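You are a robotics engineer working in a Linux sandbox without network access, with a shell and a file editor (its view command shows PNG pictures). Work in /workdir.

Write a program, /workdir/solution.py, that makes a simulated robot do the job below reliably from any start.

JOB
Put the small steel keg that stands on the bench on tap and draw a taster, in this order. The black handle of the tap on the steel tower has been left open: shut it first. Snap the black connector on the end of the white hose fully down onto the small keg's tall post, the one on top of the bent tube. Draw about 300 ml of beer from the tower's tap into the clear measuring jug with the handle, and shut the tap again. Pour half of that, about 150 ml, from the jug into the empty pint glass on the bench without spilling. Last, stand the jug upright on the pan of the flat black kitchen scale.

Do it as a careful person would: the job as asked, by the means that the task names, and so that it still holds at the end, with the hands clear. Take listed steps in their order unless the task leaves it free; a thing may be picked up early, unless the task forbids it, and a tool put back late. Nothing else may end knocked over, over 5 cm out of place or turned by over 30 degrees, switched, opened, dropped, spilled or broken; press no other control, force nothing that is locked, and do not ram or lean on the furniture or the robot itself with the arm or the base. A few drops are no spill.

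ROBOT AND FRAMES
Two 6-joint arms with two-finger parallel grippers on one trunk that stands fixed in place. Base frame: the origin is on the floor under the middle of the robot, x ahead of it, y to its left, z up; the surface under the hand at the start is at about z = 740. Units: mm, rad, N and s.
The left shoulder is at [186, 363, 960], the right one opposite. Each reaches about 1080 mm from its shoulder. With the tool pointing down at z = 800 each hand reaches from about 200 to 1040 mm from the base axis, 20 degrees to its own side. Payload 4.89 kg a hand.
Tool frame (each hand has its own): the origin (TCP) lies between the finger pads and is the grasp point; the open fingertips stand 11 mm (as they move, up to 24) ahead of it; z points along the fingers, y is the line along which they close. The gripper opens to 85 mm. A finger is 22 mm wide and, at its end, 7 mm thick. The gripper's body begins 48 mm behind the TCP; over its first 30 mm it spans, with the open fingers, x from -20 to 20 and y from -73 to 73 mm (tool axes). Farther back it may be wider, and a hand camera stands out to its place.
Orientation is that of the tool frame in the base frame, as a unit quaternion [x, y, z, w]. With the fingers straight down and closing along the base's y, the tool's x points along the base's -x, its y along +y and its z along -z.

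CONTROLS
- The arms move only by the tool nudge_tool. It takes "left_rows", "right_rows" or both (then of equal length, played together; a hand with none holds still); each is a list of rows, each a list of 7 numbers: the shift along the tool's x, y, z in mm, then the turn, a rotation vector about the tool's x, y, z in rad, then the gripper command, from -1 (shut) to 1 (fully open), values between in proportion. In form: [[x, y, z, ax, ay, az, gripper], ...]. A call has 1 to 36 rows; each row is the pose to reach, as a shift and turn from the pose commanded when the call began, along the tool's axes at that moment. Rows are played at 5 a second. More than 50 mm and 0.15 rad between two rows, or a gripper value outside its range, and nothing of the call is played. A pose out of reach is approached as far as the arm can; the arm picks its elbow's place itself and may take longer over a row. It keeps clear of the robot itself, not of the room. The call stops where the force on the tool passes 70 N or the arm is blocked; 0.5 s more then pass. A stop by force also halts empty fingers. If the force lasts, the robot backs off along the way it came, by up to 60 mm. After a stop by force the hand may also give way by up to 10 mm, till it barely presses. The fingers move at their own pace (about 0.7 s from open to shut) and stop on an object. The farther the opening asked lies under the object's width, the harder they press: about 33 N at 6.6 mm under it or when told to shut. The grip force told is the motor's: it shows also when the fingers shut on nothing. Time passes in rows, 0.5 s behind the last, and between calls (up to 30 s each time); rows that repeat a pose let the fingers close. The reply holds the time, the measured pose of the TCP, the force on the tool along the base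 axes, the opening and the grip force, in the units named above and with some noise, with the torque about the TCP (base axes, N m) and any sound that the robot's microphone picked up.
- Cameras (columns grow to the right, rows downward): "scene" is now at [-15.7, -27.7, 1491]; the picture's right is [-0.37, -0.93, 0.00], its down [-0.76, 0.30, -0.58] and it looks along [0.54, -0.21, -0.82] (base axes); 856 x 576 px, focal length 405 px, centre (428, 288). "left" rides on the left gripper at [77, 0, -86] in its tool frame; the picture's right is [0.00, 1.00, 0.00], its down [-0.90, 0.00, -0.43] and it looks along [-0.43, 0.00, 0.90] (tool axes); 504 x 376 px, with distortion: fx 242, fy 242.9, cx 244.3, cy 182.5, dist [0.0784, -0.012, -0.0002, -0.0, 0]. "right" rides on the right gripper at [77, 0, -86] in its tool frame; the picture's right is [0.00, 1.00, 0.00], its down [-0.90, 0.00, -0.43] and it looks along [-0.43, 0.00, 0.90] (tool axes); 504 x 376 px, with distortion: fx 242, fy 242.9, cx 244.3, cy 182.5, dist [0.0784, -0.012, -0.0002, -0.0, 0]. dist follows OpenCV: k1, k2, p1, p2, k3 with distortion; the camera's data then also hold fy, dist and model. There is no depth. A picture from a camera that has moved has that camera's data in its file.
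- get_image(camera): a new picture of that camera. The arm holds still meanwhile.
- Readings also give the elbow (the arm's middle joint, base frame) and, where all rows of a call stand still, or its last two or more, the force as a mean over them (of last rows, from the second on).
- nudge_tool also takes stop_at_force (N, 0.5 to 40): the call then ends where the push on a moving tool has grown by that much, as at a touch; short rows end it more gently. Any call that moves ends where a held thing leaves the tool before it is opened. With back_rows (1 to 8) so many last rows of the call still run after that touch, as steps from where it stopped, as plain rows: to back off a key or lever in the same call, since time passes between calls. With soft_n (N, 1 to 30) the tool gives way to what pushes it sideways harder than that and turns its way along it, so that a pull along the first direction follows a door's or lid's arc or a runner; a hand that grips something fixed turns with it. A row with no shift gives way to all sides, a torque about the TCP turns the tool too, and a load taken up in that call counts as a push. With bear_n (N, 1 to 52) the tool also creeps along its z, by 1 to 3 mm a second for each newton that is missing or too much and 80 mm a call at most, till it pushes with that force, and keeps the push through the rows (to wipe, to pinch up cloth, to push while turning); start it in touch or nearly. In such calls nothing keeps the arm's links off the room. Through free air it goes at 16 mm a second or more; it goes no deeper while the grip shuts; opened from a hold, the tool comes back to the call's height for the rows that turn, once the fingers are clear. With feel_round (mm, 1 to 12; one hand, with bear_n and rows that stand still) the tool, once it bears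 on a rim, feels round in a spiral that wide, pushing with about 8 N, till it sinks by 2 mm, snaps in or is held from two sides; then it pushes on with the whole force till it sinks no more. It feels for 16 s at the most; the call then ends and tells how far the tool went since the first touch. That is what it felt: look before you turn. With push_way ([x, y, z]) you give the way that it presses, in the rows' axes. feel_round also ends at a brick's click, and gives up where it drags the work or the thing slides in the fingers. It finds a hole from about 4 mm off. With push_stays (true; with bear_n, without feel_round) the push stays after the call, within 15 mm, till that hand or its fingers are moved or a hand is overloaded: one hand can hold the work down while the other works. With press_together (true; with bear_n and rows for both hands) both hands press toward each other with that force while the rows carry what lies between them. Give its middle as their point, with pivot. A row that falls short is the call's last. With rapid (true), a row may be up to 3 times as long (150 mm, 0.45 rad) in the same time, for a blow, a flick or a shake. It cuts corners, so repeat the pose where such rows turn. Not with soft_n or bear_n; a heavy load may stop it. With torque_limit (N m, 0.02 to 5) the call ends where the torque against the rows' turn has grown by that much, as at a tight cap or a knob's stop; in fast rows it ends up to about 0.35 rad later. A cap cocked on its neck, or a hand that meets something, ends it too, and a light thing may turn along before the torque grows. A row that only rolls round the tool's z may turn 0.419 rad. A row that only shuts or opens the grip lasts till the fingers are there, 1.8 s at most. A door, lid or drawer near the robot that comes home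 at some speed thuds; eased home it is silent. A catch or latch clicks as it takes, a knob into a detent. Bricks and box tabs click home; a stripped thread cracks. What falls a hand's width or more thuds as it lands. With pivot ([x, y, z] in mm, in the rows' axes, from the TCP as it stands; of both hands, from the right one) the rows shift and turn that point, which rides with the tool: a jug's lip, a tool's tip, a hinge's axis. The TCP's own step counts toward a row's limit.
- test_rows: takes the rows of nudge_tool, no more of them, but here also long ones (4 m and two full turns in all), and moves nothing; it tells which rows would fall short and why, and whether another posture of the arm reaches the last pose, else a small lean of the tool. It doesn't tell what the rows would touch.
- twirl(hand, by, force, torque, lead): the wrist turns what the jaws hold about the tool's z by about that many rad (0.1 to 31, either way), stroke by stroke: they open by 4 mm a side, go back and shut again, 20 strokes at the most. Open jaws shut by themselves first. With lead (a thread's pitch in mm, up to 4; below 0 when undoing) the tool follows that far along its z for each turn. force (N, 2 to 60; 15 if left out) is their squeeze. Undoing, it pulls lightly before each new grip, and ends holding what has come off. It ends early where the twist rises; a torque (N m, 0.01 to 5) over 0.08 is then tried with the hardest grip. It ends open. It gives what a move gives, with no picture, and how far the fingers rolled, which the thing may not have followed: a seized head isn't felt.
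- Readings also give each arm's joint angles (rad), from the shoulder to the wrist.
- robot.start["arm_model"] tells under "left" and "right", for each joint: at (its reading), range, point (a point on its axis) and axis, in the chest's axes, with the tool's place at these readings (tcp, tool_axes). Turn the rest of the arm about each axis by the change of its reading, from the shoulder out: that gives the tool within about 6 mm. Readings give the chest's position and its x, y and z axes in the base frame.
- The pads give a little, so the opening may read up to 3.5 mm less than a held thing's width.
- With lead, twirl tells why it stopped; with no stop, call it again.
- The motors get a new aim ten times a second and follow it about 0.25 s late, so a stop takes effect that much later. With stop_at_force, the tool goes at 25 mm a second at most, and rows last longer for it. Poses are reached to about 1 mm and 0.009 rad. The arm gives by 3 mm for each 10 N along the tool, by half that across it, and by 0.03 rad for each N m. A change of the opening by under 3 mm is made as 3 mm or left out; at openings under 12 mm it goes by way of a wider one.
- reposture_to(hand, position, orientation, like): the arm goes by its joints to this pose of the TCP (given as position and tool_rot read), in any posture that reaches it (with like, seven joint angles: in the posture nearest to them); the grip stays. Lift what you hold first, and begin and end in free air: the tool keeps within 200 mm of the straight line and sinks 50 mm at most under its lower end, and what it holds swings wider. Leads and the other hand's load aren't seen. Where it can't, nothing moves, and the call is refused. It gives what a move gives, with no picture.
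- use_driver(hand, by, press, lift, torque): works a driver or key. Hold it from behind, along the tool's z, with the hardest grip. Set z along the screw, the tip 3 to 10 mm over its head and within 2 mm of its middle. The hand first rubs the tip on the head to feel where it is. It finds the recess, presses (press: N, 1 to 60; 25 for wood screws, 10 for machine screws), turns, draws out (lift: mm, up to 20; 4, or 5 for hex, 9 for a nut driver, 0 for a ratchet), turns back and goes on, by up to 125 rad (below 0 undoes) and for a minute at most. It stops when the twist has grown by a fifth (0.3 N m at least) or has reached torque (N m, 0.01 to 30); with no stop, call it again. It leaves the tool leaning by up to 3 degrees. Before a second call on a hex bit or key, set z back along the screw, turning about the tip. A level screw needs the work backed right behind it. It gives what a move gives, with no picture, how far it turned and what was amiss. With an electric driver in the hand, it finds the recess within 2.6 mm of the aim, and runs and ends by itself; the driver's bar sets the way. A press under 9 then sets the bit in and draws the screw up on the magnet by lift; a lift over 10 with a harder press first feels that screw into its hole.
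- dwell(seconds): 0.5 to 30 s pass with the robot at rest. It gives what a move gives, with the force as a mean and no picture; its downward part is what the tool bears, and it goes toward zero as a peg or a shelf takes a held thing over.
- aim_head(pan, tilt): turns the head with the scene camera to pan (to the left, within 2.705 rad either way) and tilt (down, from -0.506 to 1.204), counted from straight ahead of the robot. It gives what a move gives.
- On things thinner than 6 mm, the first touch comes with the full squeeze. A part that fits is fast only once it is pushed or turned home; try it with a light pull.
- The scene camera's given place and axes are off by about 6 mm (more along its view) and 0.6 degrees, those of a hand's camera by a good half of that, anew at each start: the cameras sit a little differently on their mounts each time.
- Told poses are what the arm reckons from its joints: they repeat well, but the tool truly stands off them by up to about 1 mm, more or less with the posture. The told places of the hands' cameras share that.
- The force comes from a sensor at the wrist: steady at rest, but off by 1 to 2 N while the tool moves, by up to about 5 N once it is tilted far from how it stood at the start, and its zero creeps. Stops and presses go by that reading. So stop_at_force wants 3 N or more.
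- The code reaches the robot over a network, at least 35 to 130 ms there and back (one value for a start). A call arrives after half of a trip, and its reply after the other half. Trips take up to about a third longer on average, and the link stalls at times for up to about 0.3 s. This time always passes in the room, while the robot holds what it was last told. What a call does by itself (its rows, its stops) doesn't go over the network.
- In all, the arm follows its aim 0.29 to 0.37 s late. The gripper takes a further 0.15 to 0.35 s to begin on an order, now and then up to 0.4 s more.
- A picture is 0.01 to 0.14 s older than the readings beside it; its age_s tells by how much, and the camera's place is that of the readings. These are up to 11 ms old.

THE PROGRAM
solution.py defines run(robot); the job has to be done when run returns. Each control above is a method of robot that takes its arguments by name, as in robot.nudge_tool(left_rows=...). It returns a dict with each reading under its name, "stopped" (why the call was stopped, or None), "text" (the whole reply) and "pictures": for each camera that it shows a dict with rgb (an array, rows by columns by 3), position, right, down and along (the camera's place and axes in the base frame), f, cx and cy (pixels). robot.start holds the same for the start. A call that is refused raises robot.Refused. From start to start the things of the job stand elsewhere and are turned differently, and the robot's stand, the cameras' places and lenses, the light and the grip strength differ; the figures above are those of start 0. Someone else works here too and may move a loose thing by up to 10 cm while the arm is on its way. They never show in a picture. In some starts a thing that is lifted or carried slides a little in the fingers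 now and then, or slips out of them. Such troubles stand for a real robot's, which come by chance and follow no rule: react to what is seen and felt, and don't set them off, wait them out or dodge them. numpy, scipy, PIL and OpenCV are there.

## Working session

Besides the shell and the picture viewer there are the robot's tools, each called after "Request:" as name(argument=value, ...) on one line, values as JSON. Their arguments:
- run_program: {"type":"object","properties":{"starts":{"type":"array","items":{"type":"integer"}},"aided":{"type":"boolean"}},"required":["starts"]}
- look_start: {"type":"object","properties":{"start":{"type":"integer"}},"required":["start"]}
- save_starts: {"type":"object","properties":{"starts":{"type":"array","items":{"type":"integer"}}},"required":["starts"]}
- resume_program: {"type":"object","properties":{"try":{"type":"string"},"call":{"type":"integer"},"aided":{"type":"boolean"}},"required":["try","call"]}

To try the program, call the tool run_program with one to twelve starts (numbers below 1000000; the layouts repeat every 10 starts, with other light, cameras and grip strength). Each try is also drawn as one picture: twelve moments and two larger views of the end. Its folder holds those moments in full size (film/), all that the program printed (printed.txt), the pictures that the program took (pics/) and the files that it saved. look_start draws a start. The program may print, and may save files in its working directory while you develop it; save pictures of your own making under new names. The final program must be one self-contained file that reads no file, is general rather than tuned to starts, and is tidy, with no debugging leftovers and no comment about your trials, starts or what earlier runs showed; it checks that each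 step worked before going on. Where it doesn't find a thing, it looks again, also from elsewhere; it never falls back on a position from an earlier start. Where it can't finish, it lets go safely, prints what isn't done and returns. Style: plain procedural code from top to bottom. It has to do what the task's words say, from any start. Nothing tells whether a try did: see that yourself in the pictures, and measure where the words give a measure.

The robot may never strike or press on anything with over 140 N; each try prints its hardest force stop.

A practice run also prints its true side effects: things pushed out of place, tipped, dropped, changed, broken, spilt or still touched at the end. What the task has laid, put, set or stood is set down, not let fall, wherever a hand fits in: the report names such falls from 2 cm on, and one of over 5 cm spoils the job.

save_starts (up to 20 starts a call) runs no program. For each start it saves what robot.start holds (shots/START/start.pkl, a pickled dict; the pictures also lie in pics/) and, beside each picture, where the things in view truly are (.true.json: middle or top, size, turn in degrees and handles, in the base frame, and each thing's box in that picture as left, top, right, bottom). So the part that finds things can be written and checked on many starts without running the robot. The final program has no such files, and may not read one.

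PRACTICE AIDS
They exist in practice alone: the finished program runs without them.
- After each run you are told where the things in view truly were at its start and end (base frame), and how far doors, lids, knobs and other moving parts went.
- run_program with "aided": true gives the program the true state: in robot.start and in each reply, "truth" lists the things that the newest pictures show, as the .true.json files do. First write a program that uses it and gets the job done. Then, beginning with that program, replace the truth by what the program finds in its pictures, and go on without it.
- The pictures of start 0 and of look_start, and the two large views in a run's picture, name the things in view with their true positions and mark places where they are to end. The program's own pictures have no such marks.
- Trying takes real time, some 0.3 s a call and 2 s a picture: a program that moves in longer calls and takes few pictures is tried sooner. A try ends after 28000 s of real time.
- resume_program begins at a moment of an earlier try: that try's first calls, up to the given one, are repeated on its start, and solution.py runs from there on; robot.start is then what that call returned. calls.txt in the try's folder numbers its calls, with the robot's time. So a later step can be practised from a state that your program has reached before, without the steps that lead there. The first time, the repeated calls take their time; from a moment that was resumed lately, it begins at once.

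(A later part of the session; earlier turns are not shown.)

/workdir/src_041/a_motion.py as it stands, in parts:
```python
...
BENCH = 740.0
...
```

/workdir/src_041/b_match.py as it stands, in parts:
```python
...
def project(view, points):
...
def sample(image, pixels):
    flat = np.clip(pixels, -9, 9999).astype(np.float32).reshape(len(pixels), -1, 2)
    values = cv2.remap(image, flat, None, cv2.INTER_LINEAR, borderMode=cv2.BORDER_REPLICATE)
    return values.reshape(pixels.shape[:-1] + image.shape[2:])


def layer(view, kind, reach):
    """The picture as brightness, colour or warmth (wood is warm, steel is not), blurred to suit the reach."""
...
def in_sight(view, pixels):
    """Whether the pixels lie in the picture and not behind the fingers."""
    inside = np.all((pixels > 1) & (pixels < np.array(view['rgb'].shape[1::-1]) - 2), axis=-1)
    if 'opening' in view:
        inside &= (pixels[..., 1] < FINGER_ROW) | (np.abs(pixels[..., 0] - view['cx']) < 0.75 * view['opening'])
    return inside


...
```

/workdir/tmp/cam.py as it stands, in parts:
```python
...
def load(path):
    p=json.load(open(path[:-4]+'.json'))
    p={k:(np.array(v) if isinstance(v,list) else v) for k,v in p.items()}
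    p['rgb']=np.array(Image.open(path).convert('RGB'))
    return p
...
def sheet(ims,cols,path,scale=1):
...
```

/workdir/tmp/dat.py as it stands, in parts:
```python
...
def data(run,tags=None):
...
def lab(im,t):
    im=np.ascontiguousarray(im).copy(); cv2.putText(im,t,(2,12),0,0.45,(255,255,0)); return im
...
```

View /workdir/tmp/v.png

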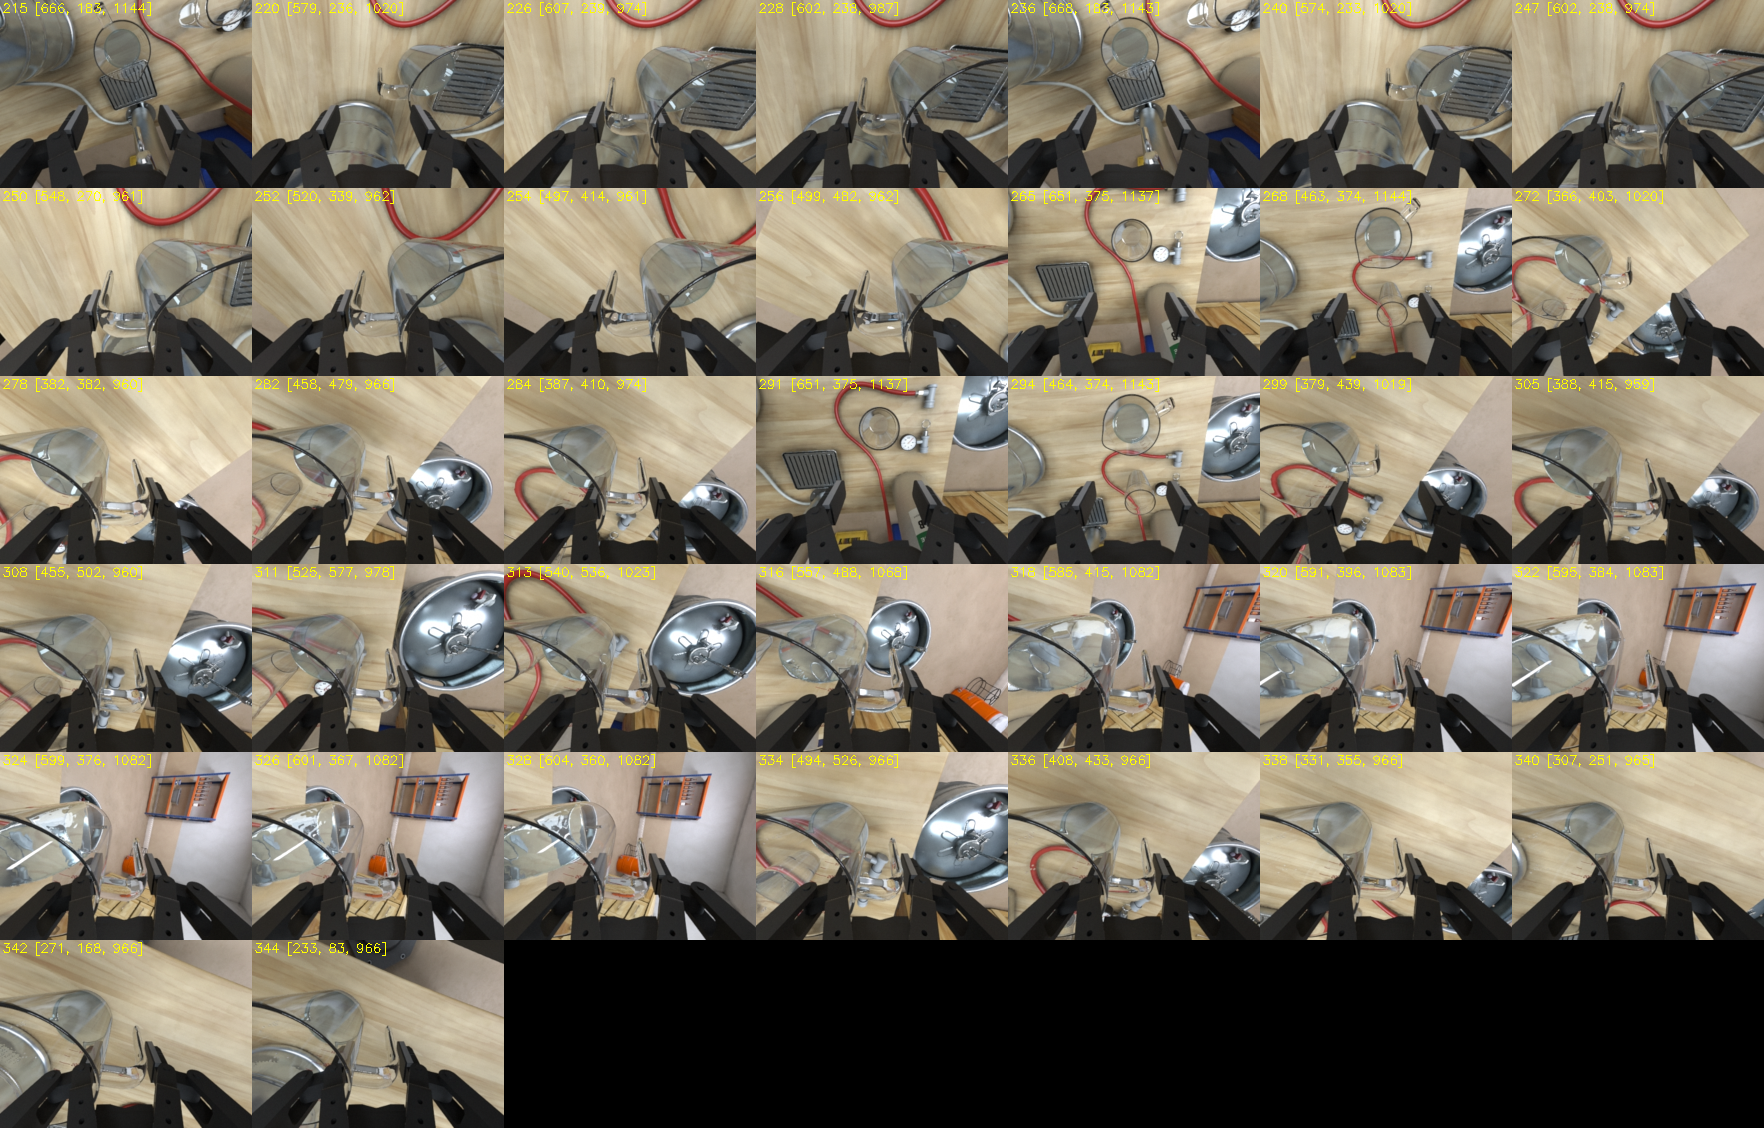

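```bash
cd /workdir/tmp; python3 - <<'E'
import glob,json,pickle
seen={}
def add(t,f):
    n=t['name']
    if n not in seen: seen[n]=(f,{k:v for k,v in t.items() if k in('centre','size','foot_top_z','top','pivot')})
for f in sorted(glob.glob('/workdir/shots/[01]/pics/*.true.json')):
    for t in json.load(open(f))['things']: add(t,f[15:30])
for f in glob.glob('/workdir/runs/0*_start[1268]/data.pkl'):
    try: D=pickle.load(open(f,'rb'))
    except Exception: continue
    for d in D:
        for t in d.get('truth',{}).values(): add(t,f[14:28])
for n in seen: print(n,seen[n])
E
python3 mock.py "range(10)" > /dev/null
```

```text
tap handle ('0/pics/000_left', {'centre': [788.0, 150.0, 1074.0], 'pivot': [820.0, 150.0, 1023.0]})
small keg beer post ('0/pics/000_left', {'centre': [480.0, -70.0, 1194.0], 'pivot': [484.0, -68.0, 1180.0]})
measuring jug ('0/pics/000_left', {'centre': [270.0, 73.0, 812.0], 'size': [173.0, 120.0, 145.0], 'foot_top_z': [740.0, 885.0]})
pint glass ('0/pics/000_left', {'centre': [571.0, 159.0, 815.0], 'size': [87.0, 84.0, 150.0], 'foot_top_z': [740.0, 890.0]})
kitchen scale pan ('0/pics/000_left', {'top': [358.0, -470.0, 758.0], 'size': [146.0, 140.0]})
small keg clamp swing bolt ('0/pics/000_left', {'centre': [507.0, -91.0, 1057.0], 'pivot': [490.0, -89.0, 1057.0]})
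small keg gas post ('0/pics/000_left', {'centre': [516.0, -32.0, 1081.0], 'pivot': [516.0, -32.0, 1066.0]})
small keg clamp ('0/pics/000_left', {'centre': [492.0, -45.0, 1057.0], 'size': [108.0, 45.0, 17.0], 'foot_top_z': [1049.0, 1066.0]})
small keg clamp wing nut ('0/pics/000_left', {'centre': [538.0, -96.0, 1057.0], 'pivot': [518.0, -93.0, 1057.0]})
small keg clamp jaw ('0/pics/000_left', {'centre': [530.0, -48.0, 1057.0], 'pivot': [515.0, 0.0, 1057.0]})
small keg cap ('0/pics/000_left', {'centre': [508.0, -45.0, 983.0], 'size': [66.0, 64.0, 403.0], 'foot_top_z': [782.0, 1185.0]})
regulator knob ('039_start2/dat', {'centre': [825.0, 388.0, 1155.0], 'pivot': [836.0, 388.0, 1155.0]})
gas bottle valve ('039_start2/dat', {'centre': [865.0, 480.0, 1192.0], 'pivot': [865.0, 480.0, 1190.0]})
small keg ('039_start2/dat', {'centre': [509.0, -45.0, 898.0], 'size': [235.0, 235.0, 316.0], 'foot_top_z': [740.0, 1056.0]})
red gas hose ('039_start2/dat', {'centre': [698.0, 353.0, 813.0]})
grey gas disconnect ('039_start2/dat', {'centre': [529.0, 500.0, 753.0], 'size': [55.0, 27.0, 53.0], 'foot_top_z': [739.0, 767.0]})
grey gas disconnect collar ('039_start2/dat', {'centre': [546.0, 515.0, 753.0]})
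gas shut-off lever ('039_start2/dat', {'centre': [852.0, 374.0, 1101.0], 'pivot': [855.0, 388.0, 1101.0]})
drip tray grate ('039_start2/dat', {'centre': [765.0, 150.0, 751.0], 'size': [156.0, 128.0, 14.0], 'foot_top_z': [744.0, 758.0]})
bleeder pull ring ('039_start2/dat', {'centre': [641.0, 520.0, 753.0]})
bleeder valve ('039_start2/dat', {'centre': [691.0, 488.0, 753.0], 'size': [90.0, 27.0, 68.0], 'foot_top_z': [740.0, 767.0]})
bleeder collar ('039_start2/dat', {'centre': [716.0, 520.0, 753.0]})
black beer disconnect collar ('039_start2/dat', {'centre': [391.0, -251.0, 753.0]})
black beer disconnect ('039_start2/dat', {'centre': [373.0, -265.0, 752.0], 'size': [55.0, 27.0, 53.0], 'foot_top_z': [737.0, 767.0]})
beer line ('039_start2/dat', {'centre': [641.0, -168.0, 747.0]})
```

View /workdir/tmp/v.png

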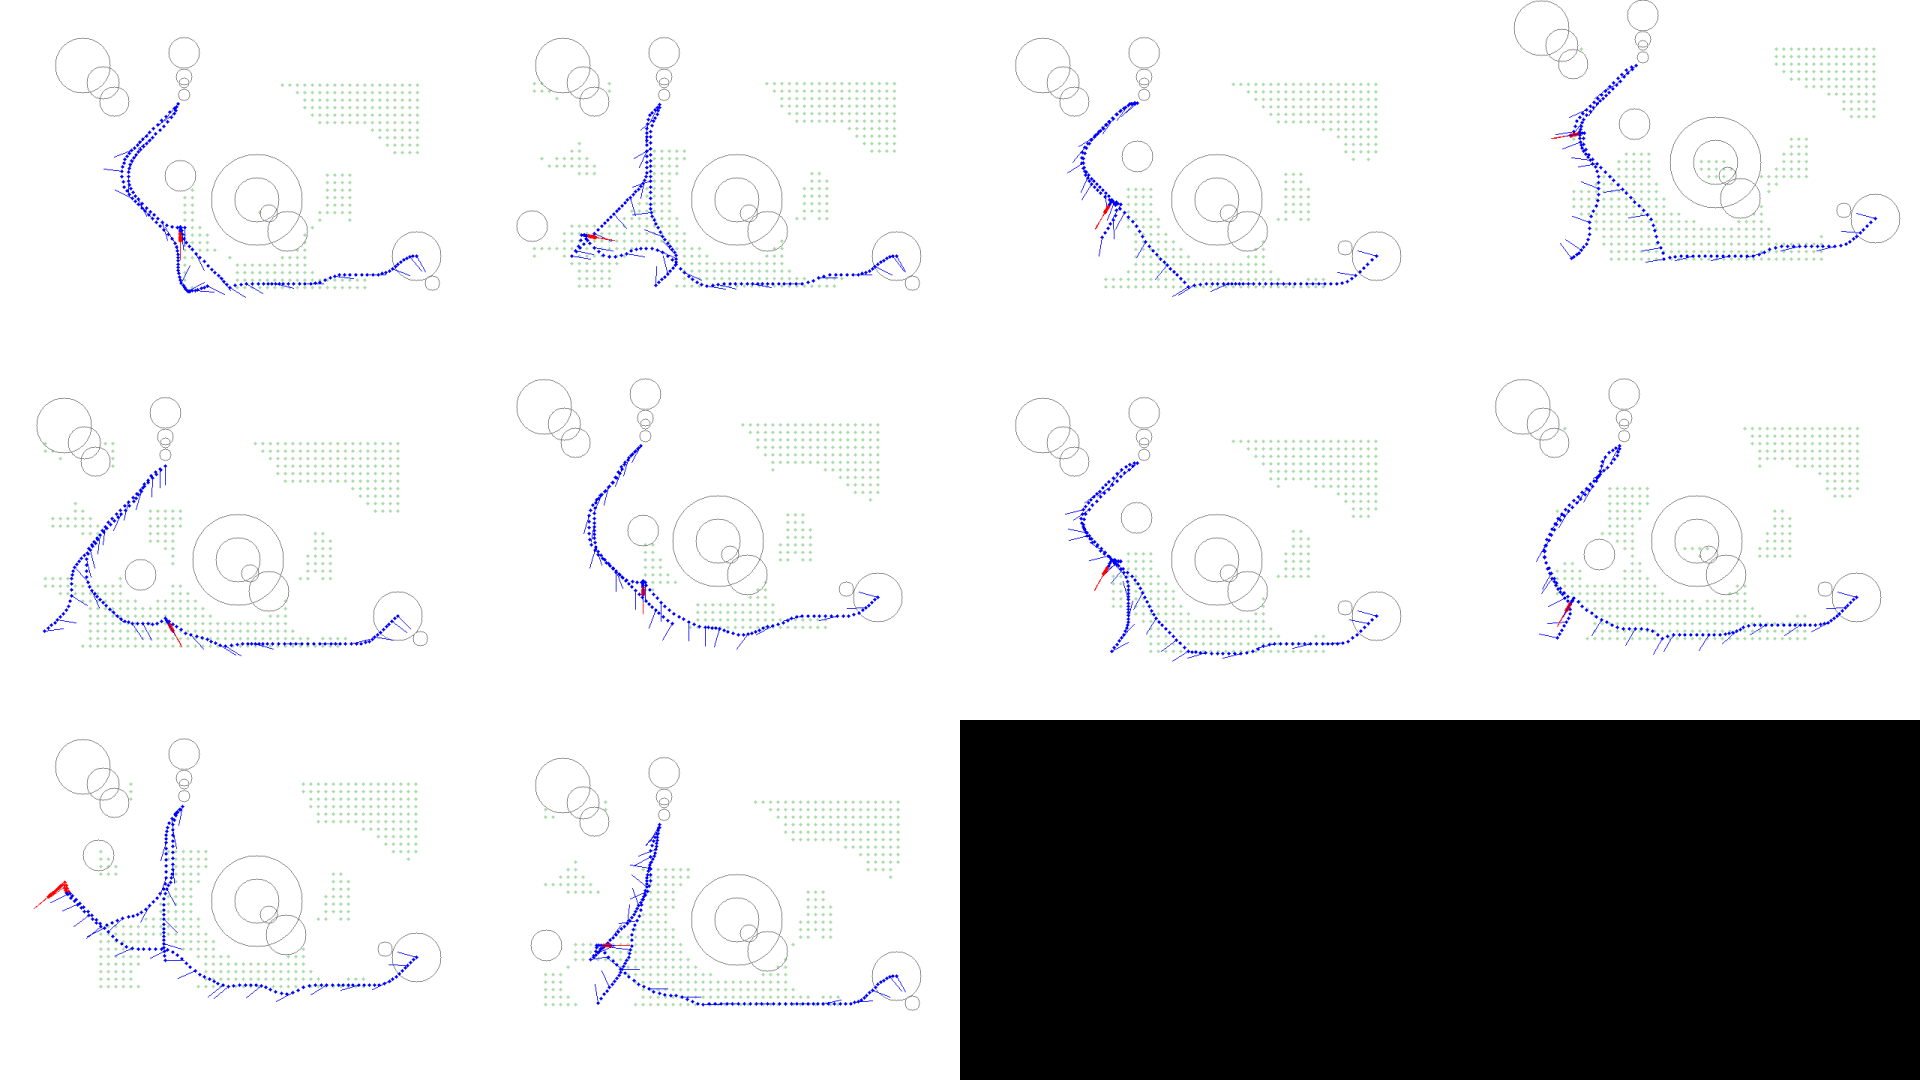

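View /workdir/runs/041_start228/pics/291_left.png

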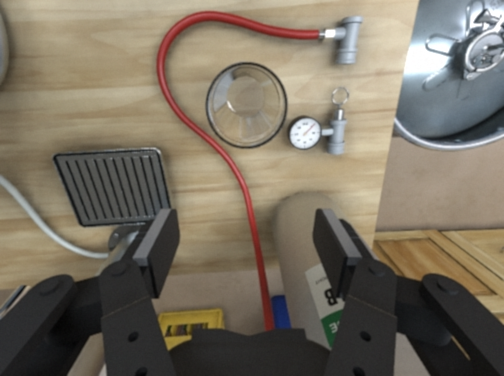

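```bash
cd /workdir/tmp; cat dat.py; cat > t_bulk.py <<'E'
from dat import *
E
grep -n "spots.pkl" *.py | head -3; ls ../runs | grep -E "^0(38|40|37|35)_"
```

```text
import pickle,glob,sys
from cam import *
def data(run,tags=None):
    out=[]
    for d in sorted(glob.glob(f'/workdir/runs/{run}'+('' if 'start' in run else '*'))):
        try: D=pickle.load(open(d+'/data.pkl','rb'))
        except FileNotFoundError: continue
        for i,e in enumerate(D):
            if tags is None or e['tag'] in tags:
                e['pic']={k:(np.array(v) if isinstance(v,(list,tuple)) else v) for k,v in e['pic'].items()}
                e['pic']['rgb']=np.array(Image.open(f'{d}/d{i:03d}.png').convert('RGB')); e['id']=d.split('/')[-1].replace('_start','s')+'.%d'%i; out.append(e)
    return out
def lab(im,t):
    im=np.ascontiguousarray(im).copy(); cv2.putText(im,t,(2,12),0,0.45,(255,255,0)); return im
if __name__=='__main__':
    D=data(sys.argv[1],sys.argv[2].split(',')); 
    if len(sys.argv)>5: D=eval('D[%s]'%sys.argv[5])
    sheet([lab(e['pic']['rgb'],e['id']+' '+e['tag']) for e in D],int(sys.argv[3]),'/workdir/tmp/v.png',float(sys.argv[4])); print(len(D))
mock.py:55:    S=pickle.load(open('spots.pkl','rb')); ims=[go(L[k],S[k]) for k in eval(sys.argv[1])]
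t_hard.py:4:S=pickle.load(open('spots.pkl','rb'))
t_move.py:4:S=pickle.load(open('spots.pkl','rb'))
035_start131
035_start133
035_start140
035_start146
035_start148
035_start152
037_start154
037_start155
037_start157
037_start159
038_start200
038_start201
038_start202
038_start209
040_start210
040_start213
040_start214
040_start215
040_start217
040_start218
```

```bash
cd /workdir/tmp; cat > t_bulk.py <<'E'
from dat import data,sheet,lab
exec(''.join(open('/workdir/src/'+f).read() for f in ('a_motion.py','b_match.py','b_models.py','c_find.py')))
import pickle
R=['038_start200','038_start201','038_start202','040_start213','040_start214','040_start215','035_start146','040_start217','040_start218','038_start209']
ims=[];ALL=[]
for r in R:
    D=data(r,['survey'])[:8]; M=data(r,['tap'])[0]
    views=[]
    for k,e in enumerate(D):
        v=dict(e['pic']); h='left' if k<4 else 'right'
        v['position']=v['position']-Rotation.from_quat(e['r'][h+'_tool_rot']).as_matrix()@M['mounts'][h]['error']; views.append(v)
    ALL.append((views,M['found']))
    grid = np.dstack(np.broadcast_arrays(*np.ogrid[150:950:5, -650:650:5], BENCH)).astype(float)
    votes=0
    for view in views:
        pixels = project(view, grid)
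        seen, colour = in_sight(view, pixels), sample(layer(view, 'any', 1.5), pixels)
        if seen.sum() > 300:
            usual = np.percentile(colour[seen], 60, axis=0)
            wood = np.all(colour[..., :2] > usual[:2] / 2, axis=2) & (np.abs(colour[..., 2] - usual[2]) < 0.25)
            votes = votes + seen * (wood - 0.4)
    m=np.uint8(votes<=0); b=cv2.morphologyEx(m,cv2.MORPH_OPEN,cv2.getStructuringElement(cv2.MORPH_ELLIPSE,(5,5)))
    im=np.dstack([255-80*m-100*b]*3).astype(np.uint8); im[b>0]=(200,0,0)
    ims.append(lab(cv2.resize(im[::-1,::-1],None,fx=2,fy=2,interpolation=0),r))
    for v in views:
        for k in [k for k in v if not isinstance(k,str)]: del v[k]
pickle.dump(ALL,open('surveys.pkl','wb'))
sheet(ims,3,'v.png',1)
E
python3 t_bulk.py
```

```text
(no output)
```

View /workdir/tmp/v.png

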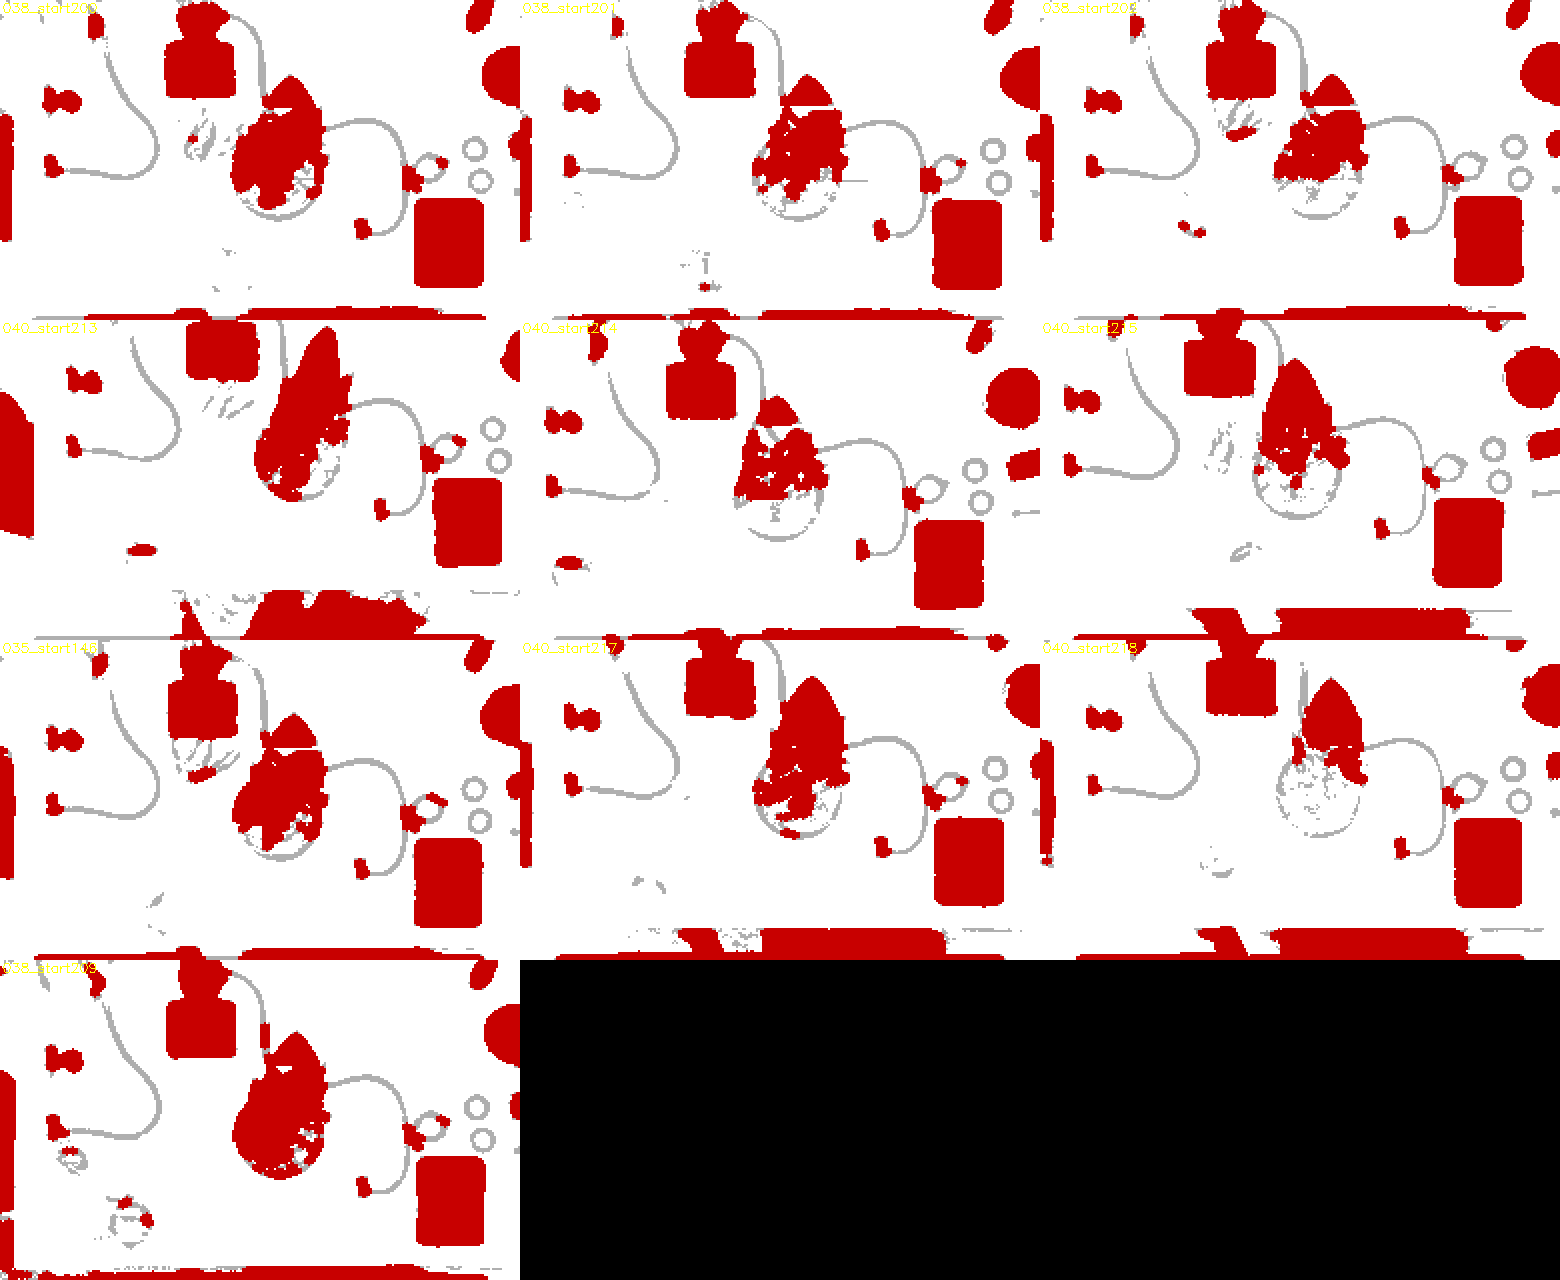

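```bash
cd /workdir/tmp; ls ../runs/041_start220/film; cat > disp2.py <<'E'
import sys,glob,cv2,numpy as np
ims=[]
for d in sorted(sum([glob.glob('/workdir/runs/%s_*'%r) for r in sys.argv[1:]],[])):
    im=cv2.imread(d+'/film.png')[600:,640:]
    c=im[40:200,180:340][::-1,::-1].copy(); c=cv2.resize(c,None,fx=2,fy=2,interpolation=cv2.INTER_CUBIC)
    cv2.putText(c,d.split('/')[-1],(2,14),0,0.5,(0,255,255),1); ims.append(c)
while len(ims)%6: ims.append(0*ims[0])
cv2.imwrite('v.png',np.vstack([np.hstack(ims[k:k+6]) for k in range(0,len(ims),6)]))
E
python3 disp2.py 041
```

```text
00_0s.png
01_23s.png
02_48s.png
03_71s.png
04_98s.png
05_131s.png
06_172s.png
07_234s.png
08_302s.png
09_381s.png
10_476s.png
11_569s.png
```

View /workdir/tmp/v.png

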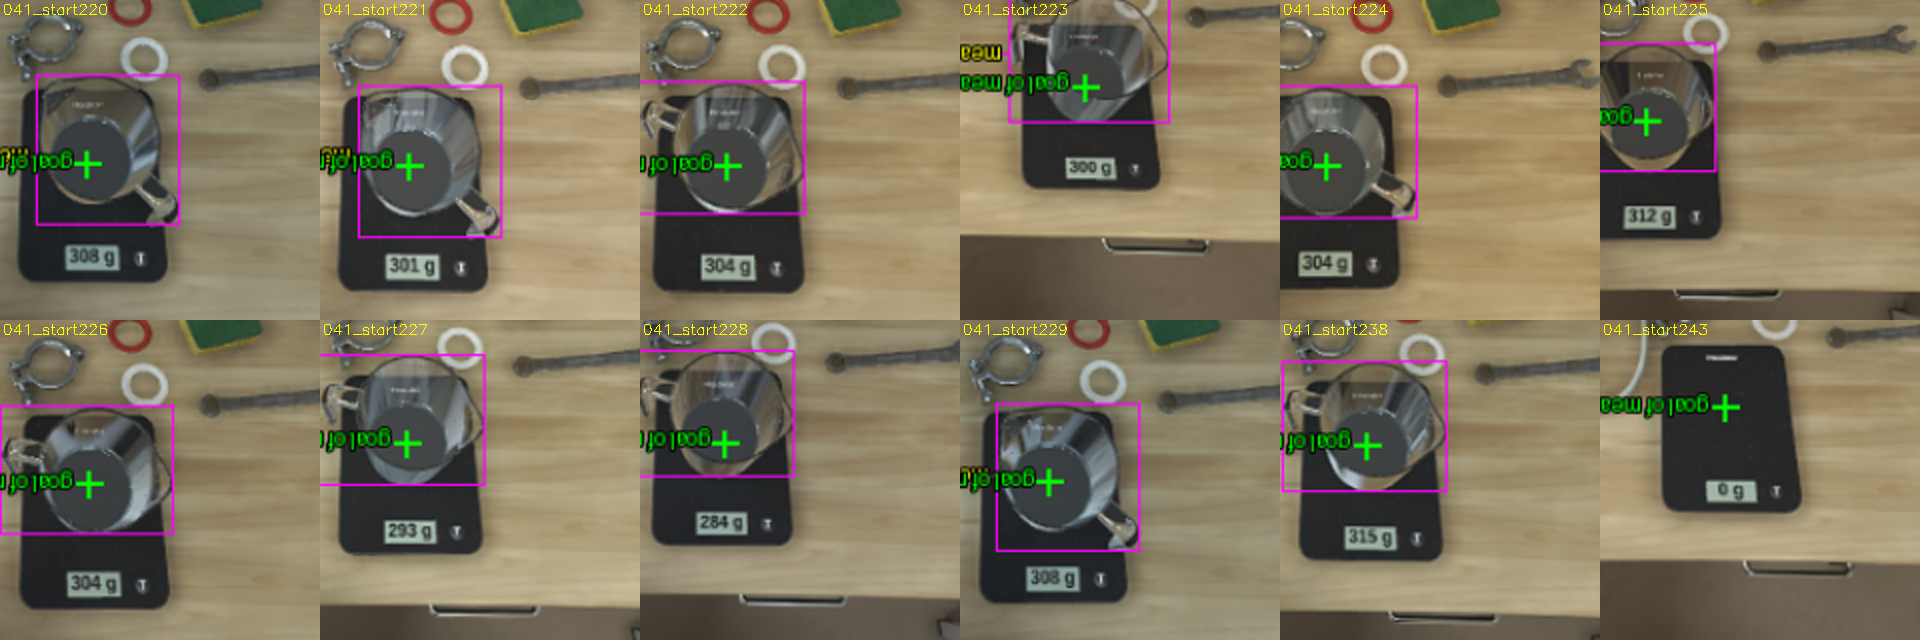

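```bash
cd /workdir/tmp; grep -n "HALF_TILT =" ../src_035/a_motion.py ../src_026/a_motion.py ../src/a_motion.py; cat t_pour.py; for r in 038_start200 038_start201 038_start202 038_start209; do echo == $r; sed -n '/pour heading/,/poured/p' ../runs/$r/log.txt | cut -c1-120; done; cat ../runs/041_start227/pics/2[4-6]*_left.json | head -c 900
```

```text
../src_035/a_motion.py:44:TASTER, FLOW, TAP_LAG, HALF_TILT = 300.0, 46.7, 2.05, 68.3
../src_026/a_motion.py:39:TASTER, FLOW, TAP_LAG, HALF_TILT = 300.0, 46.7, 2.05, 68.3
../src/a_motion.py:48:TASTER, FLOW, TAP_LAG, HALF_TILT = 300.0, 46.7, 2.05, 68.8
from mock import *
import mock
S=pickle.load(open('spots.pkl','rb'))
for k in eval(sys.argv[1]):
    world(*L[k],S[k]); print('layout',k,L[k][2])
    for a in np.radians(np.arange(0,360,10)):
        out=[]
        for side in (1,-1):
            hold=fresh_hold(side)
            P=[pour_pose(a,t) for t in range(0,80,7)]
            r=room_for('left',P,hold,['glass'])
            if r>-30:
                rs=[room_for('left',[p],hold,['glass']) for p in P]; i=int(np.argmin(rs))
                who=max(obstacles,key=lambda n:room_for('left',[P[i]],hold,['glass',n]))
                out.append('%+d: %4.0f @%d %s'%(side,r,i*7,who if room_for('left',[P[i]],hold,['glass',who])>r+0.1 else 'self'))
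        if out: print('  %3.0f clutter %2.0f'%(np.degrees(a),clutter(pour_pose(a,0)[0])),' | '.join(out))
== 038_start200
386 pour heading 180.0 0 24.61 0.0
386 convey [434.44 158.52 770.  ] 180.0 1
387 held [ 1.39 -0.11 -1.87  0.   -0.    0.  ] 0.54
391 held [ 1.35 -0.07 -1.58  0.   -0.02  0.  ] 0.7
393 held [ 1.68 -0.07 -1.14  0.   -0.03  0.  ] 0.79
395 held [ 1.5  -0.21 -1.36  0.   -0.02  0.  ] 0.8
397 held [ 1.64 -0.   -1.35  0.   -0.03  0.  ] 0.8
399 held [ 1.63 -0.   -1.36  0.   -0.03  0.  ] 0.8
401 held [ 1.64 -0.02 -1.4   0.   -0.03  0.  ] 0.8
403 held [ 1.45 -0.14 -1.65  0.   -0.02  0.  ] 0.8
418 poured 224.26
== 038_start201
355 pour heading 250.0 0 25.0 0.0
355 convey [389.35 374.56 770.  ] 250.0 5
357 held [ 1.38 -0.18 -0.83  0.   -0.04  0.  ] 0.75
361 held [ 1.29 -0.1  -1.03  0.   -0.04  0.  ] 0.74
363 held [ 1.4  -0.06 -0.93  0.   -0.04  0.  ] 0.71
365 held [ 1.63  0.05 -0.71  0.   -0.04  0.  ] 0.72
367 held [ 1.65  0.01 -0.63  0.   -0.04  0.  ] 0.71
369 held [ 1.64  0.02 -0.66  0.   -0.04  0.  ] 0.72
371 held [ 1.65  0.01 -0.64  0.   -0.04  0.  ] 0.72
373 held [ 1.64  0.03 -0.65  0.   -0.04  0.  ] 0.68
387 poured 130.48
== 038_start202
360 pour heading 150.0 0 19.88 9.51
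360 convey [503.83 233.78 770.  ] 150.0 5
362 held [ 1.46 -0.13 -3.84  0.   -0.03  0.  ] 0.67
366 held [ 1.34 -0.26 -3.68  0.   -0.03  0.  ] 0.81
368 held [ 1.33 -0.24 -3.79  0.   -0.03  0.  ] 0.84
370 held [ 1.31 -0.23 -3.73  0.   -0.04  0.  ] 0.83
372 held [ 1.3  -0.2  -3.77  0.   -0.04  0.  ] 0.83
374 held [ 1.3  -0.2  -3.8   0.   -0.04  0.  ] 0.85
376 held [ 1.3  -0.2  -3.79  0.   -0.03  0.  ] 0.86
378 held [ 1.36 -0.26 -3.78  0.   -0.03  0.  ] 0.85
392 poured 175.33
== 038_start209
382 pour heading 270.0 0 24.84 0.0
382 convey [439.21 326.88 770.  ] 270.0 4
384 held [ 1.36 -0.24 -0.64  0.   -0.04  0.  ] 0.81
388 held [ 1.37 -0.14 -0.45  0.   -0.05  0.  ] 0.78
390 held [ 1.34 -0.03 -0.43  0.   -0.05  0.  ] 0.8
392 held [ 1.3  -0.01 -0.58  0.   -0.05  0.  ] 0.79
394 held [ 1.35 -0.07 -0.54  0.   -0.04  0.  ] 0.74
396 held [ 1.38 -0.1  -0.53  0.   -0.04  0.  ] 0.73
398 held [ 1.39 -0.11 -0.52  0.   -0.04  0.  ] 0.72
400 held [ 1.39 -0.1  -0.54  0.   -0.04  0.  ] 0.73
415 poured 242.61
{"position": [419.2, 184.0, 1079.9], "right": [-0.5887, 0.344, 0.7315], "down": [0.7271, 0.6207, 0.2932], "along": [-0.3533, 0.7045, -0.6155], "f": 242.0, "cx": 244.3, "cy": 182.5, "fy": 242.9, "dist": [0.0784, -0.012, -0.0002, -0.0, 0], "model": "radial", "age_s": 0.027}{"position": [436.2, 174.7, 1081.4], "right": [-0.521, 0.3025, 0.7982], "down": [0.7503, 0.6084, 0.259], "along": [-0.4072, 0.7337, -0.5439], "f": 242.0, "cx": 244.3, "cy": 182.5, "fy": 242.9, "dist": [0.0784, -0.012, -0.0002, -0.0, 0], "model": "radial", "age_s": 0.017}{"position": [446.3, 168.1, 1080.5], "right": [-0.4689, 0.2716, 0.8404], "down": [0.7661, 0.5986, 0.234], "along": [-0.4396, 0.7536, -0.4888], "f": 242.0, "cx": 244.3, "cy": 182.5, "fy": 242.9, "dist": [0.0784, -0.012, -0.0002, -0.0, 0], "model": "radial",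 "age_s": 0.036}{"position": [454.1, 164.3, 1080.8], "right": [-0.4319, 0.2529, 0.8657], "down": [0.7
```

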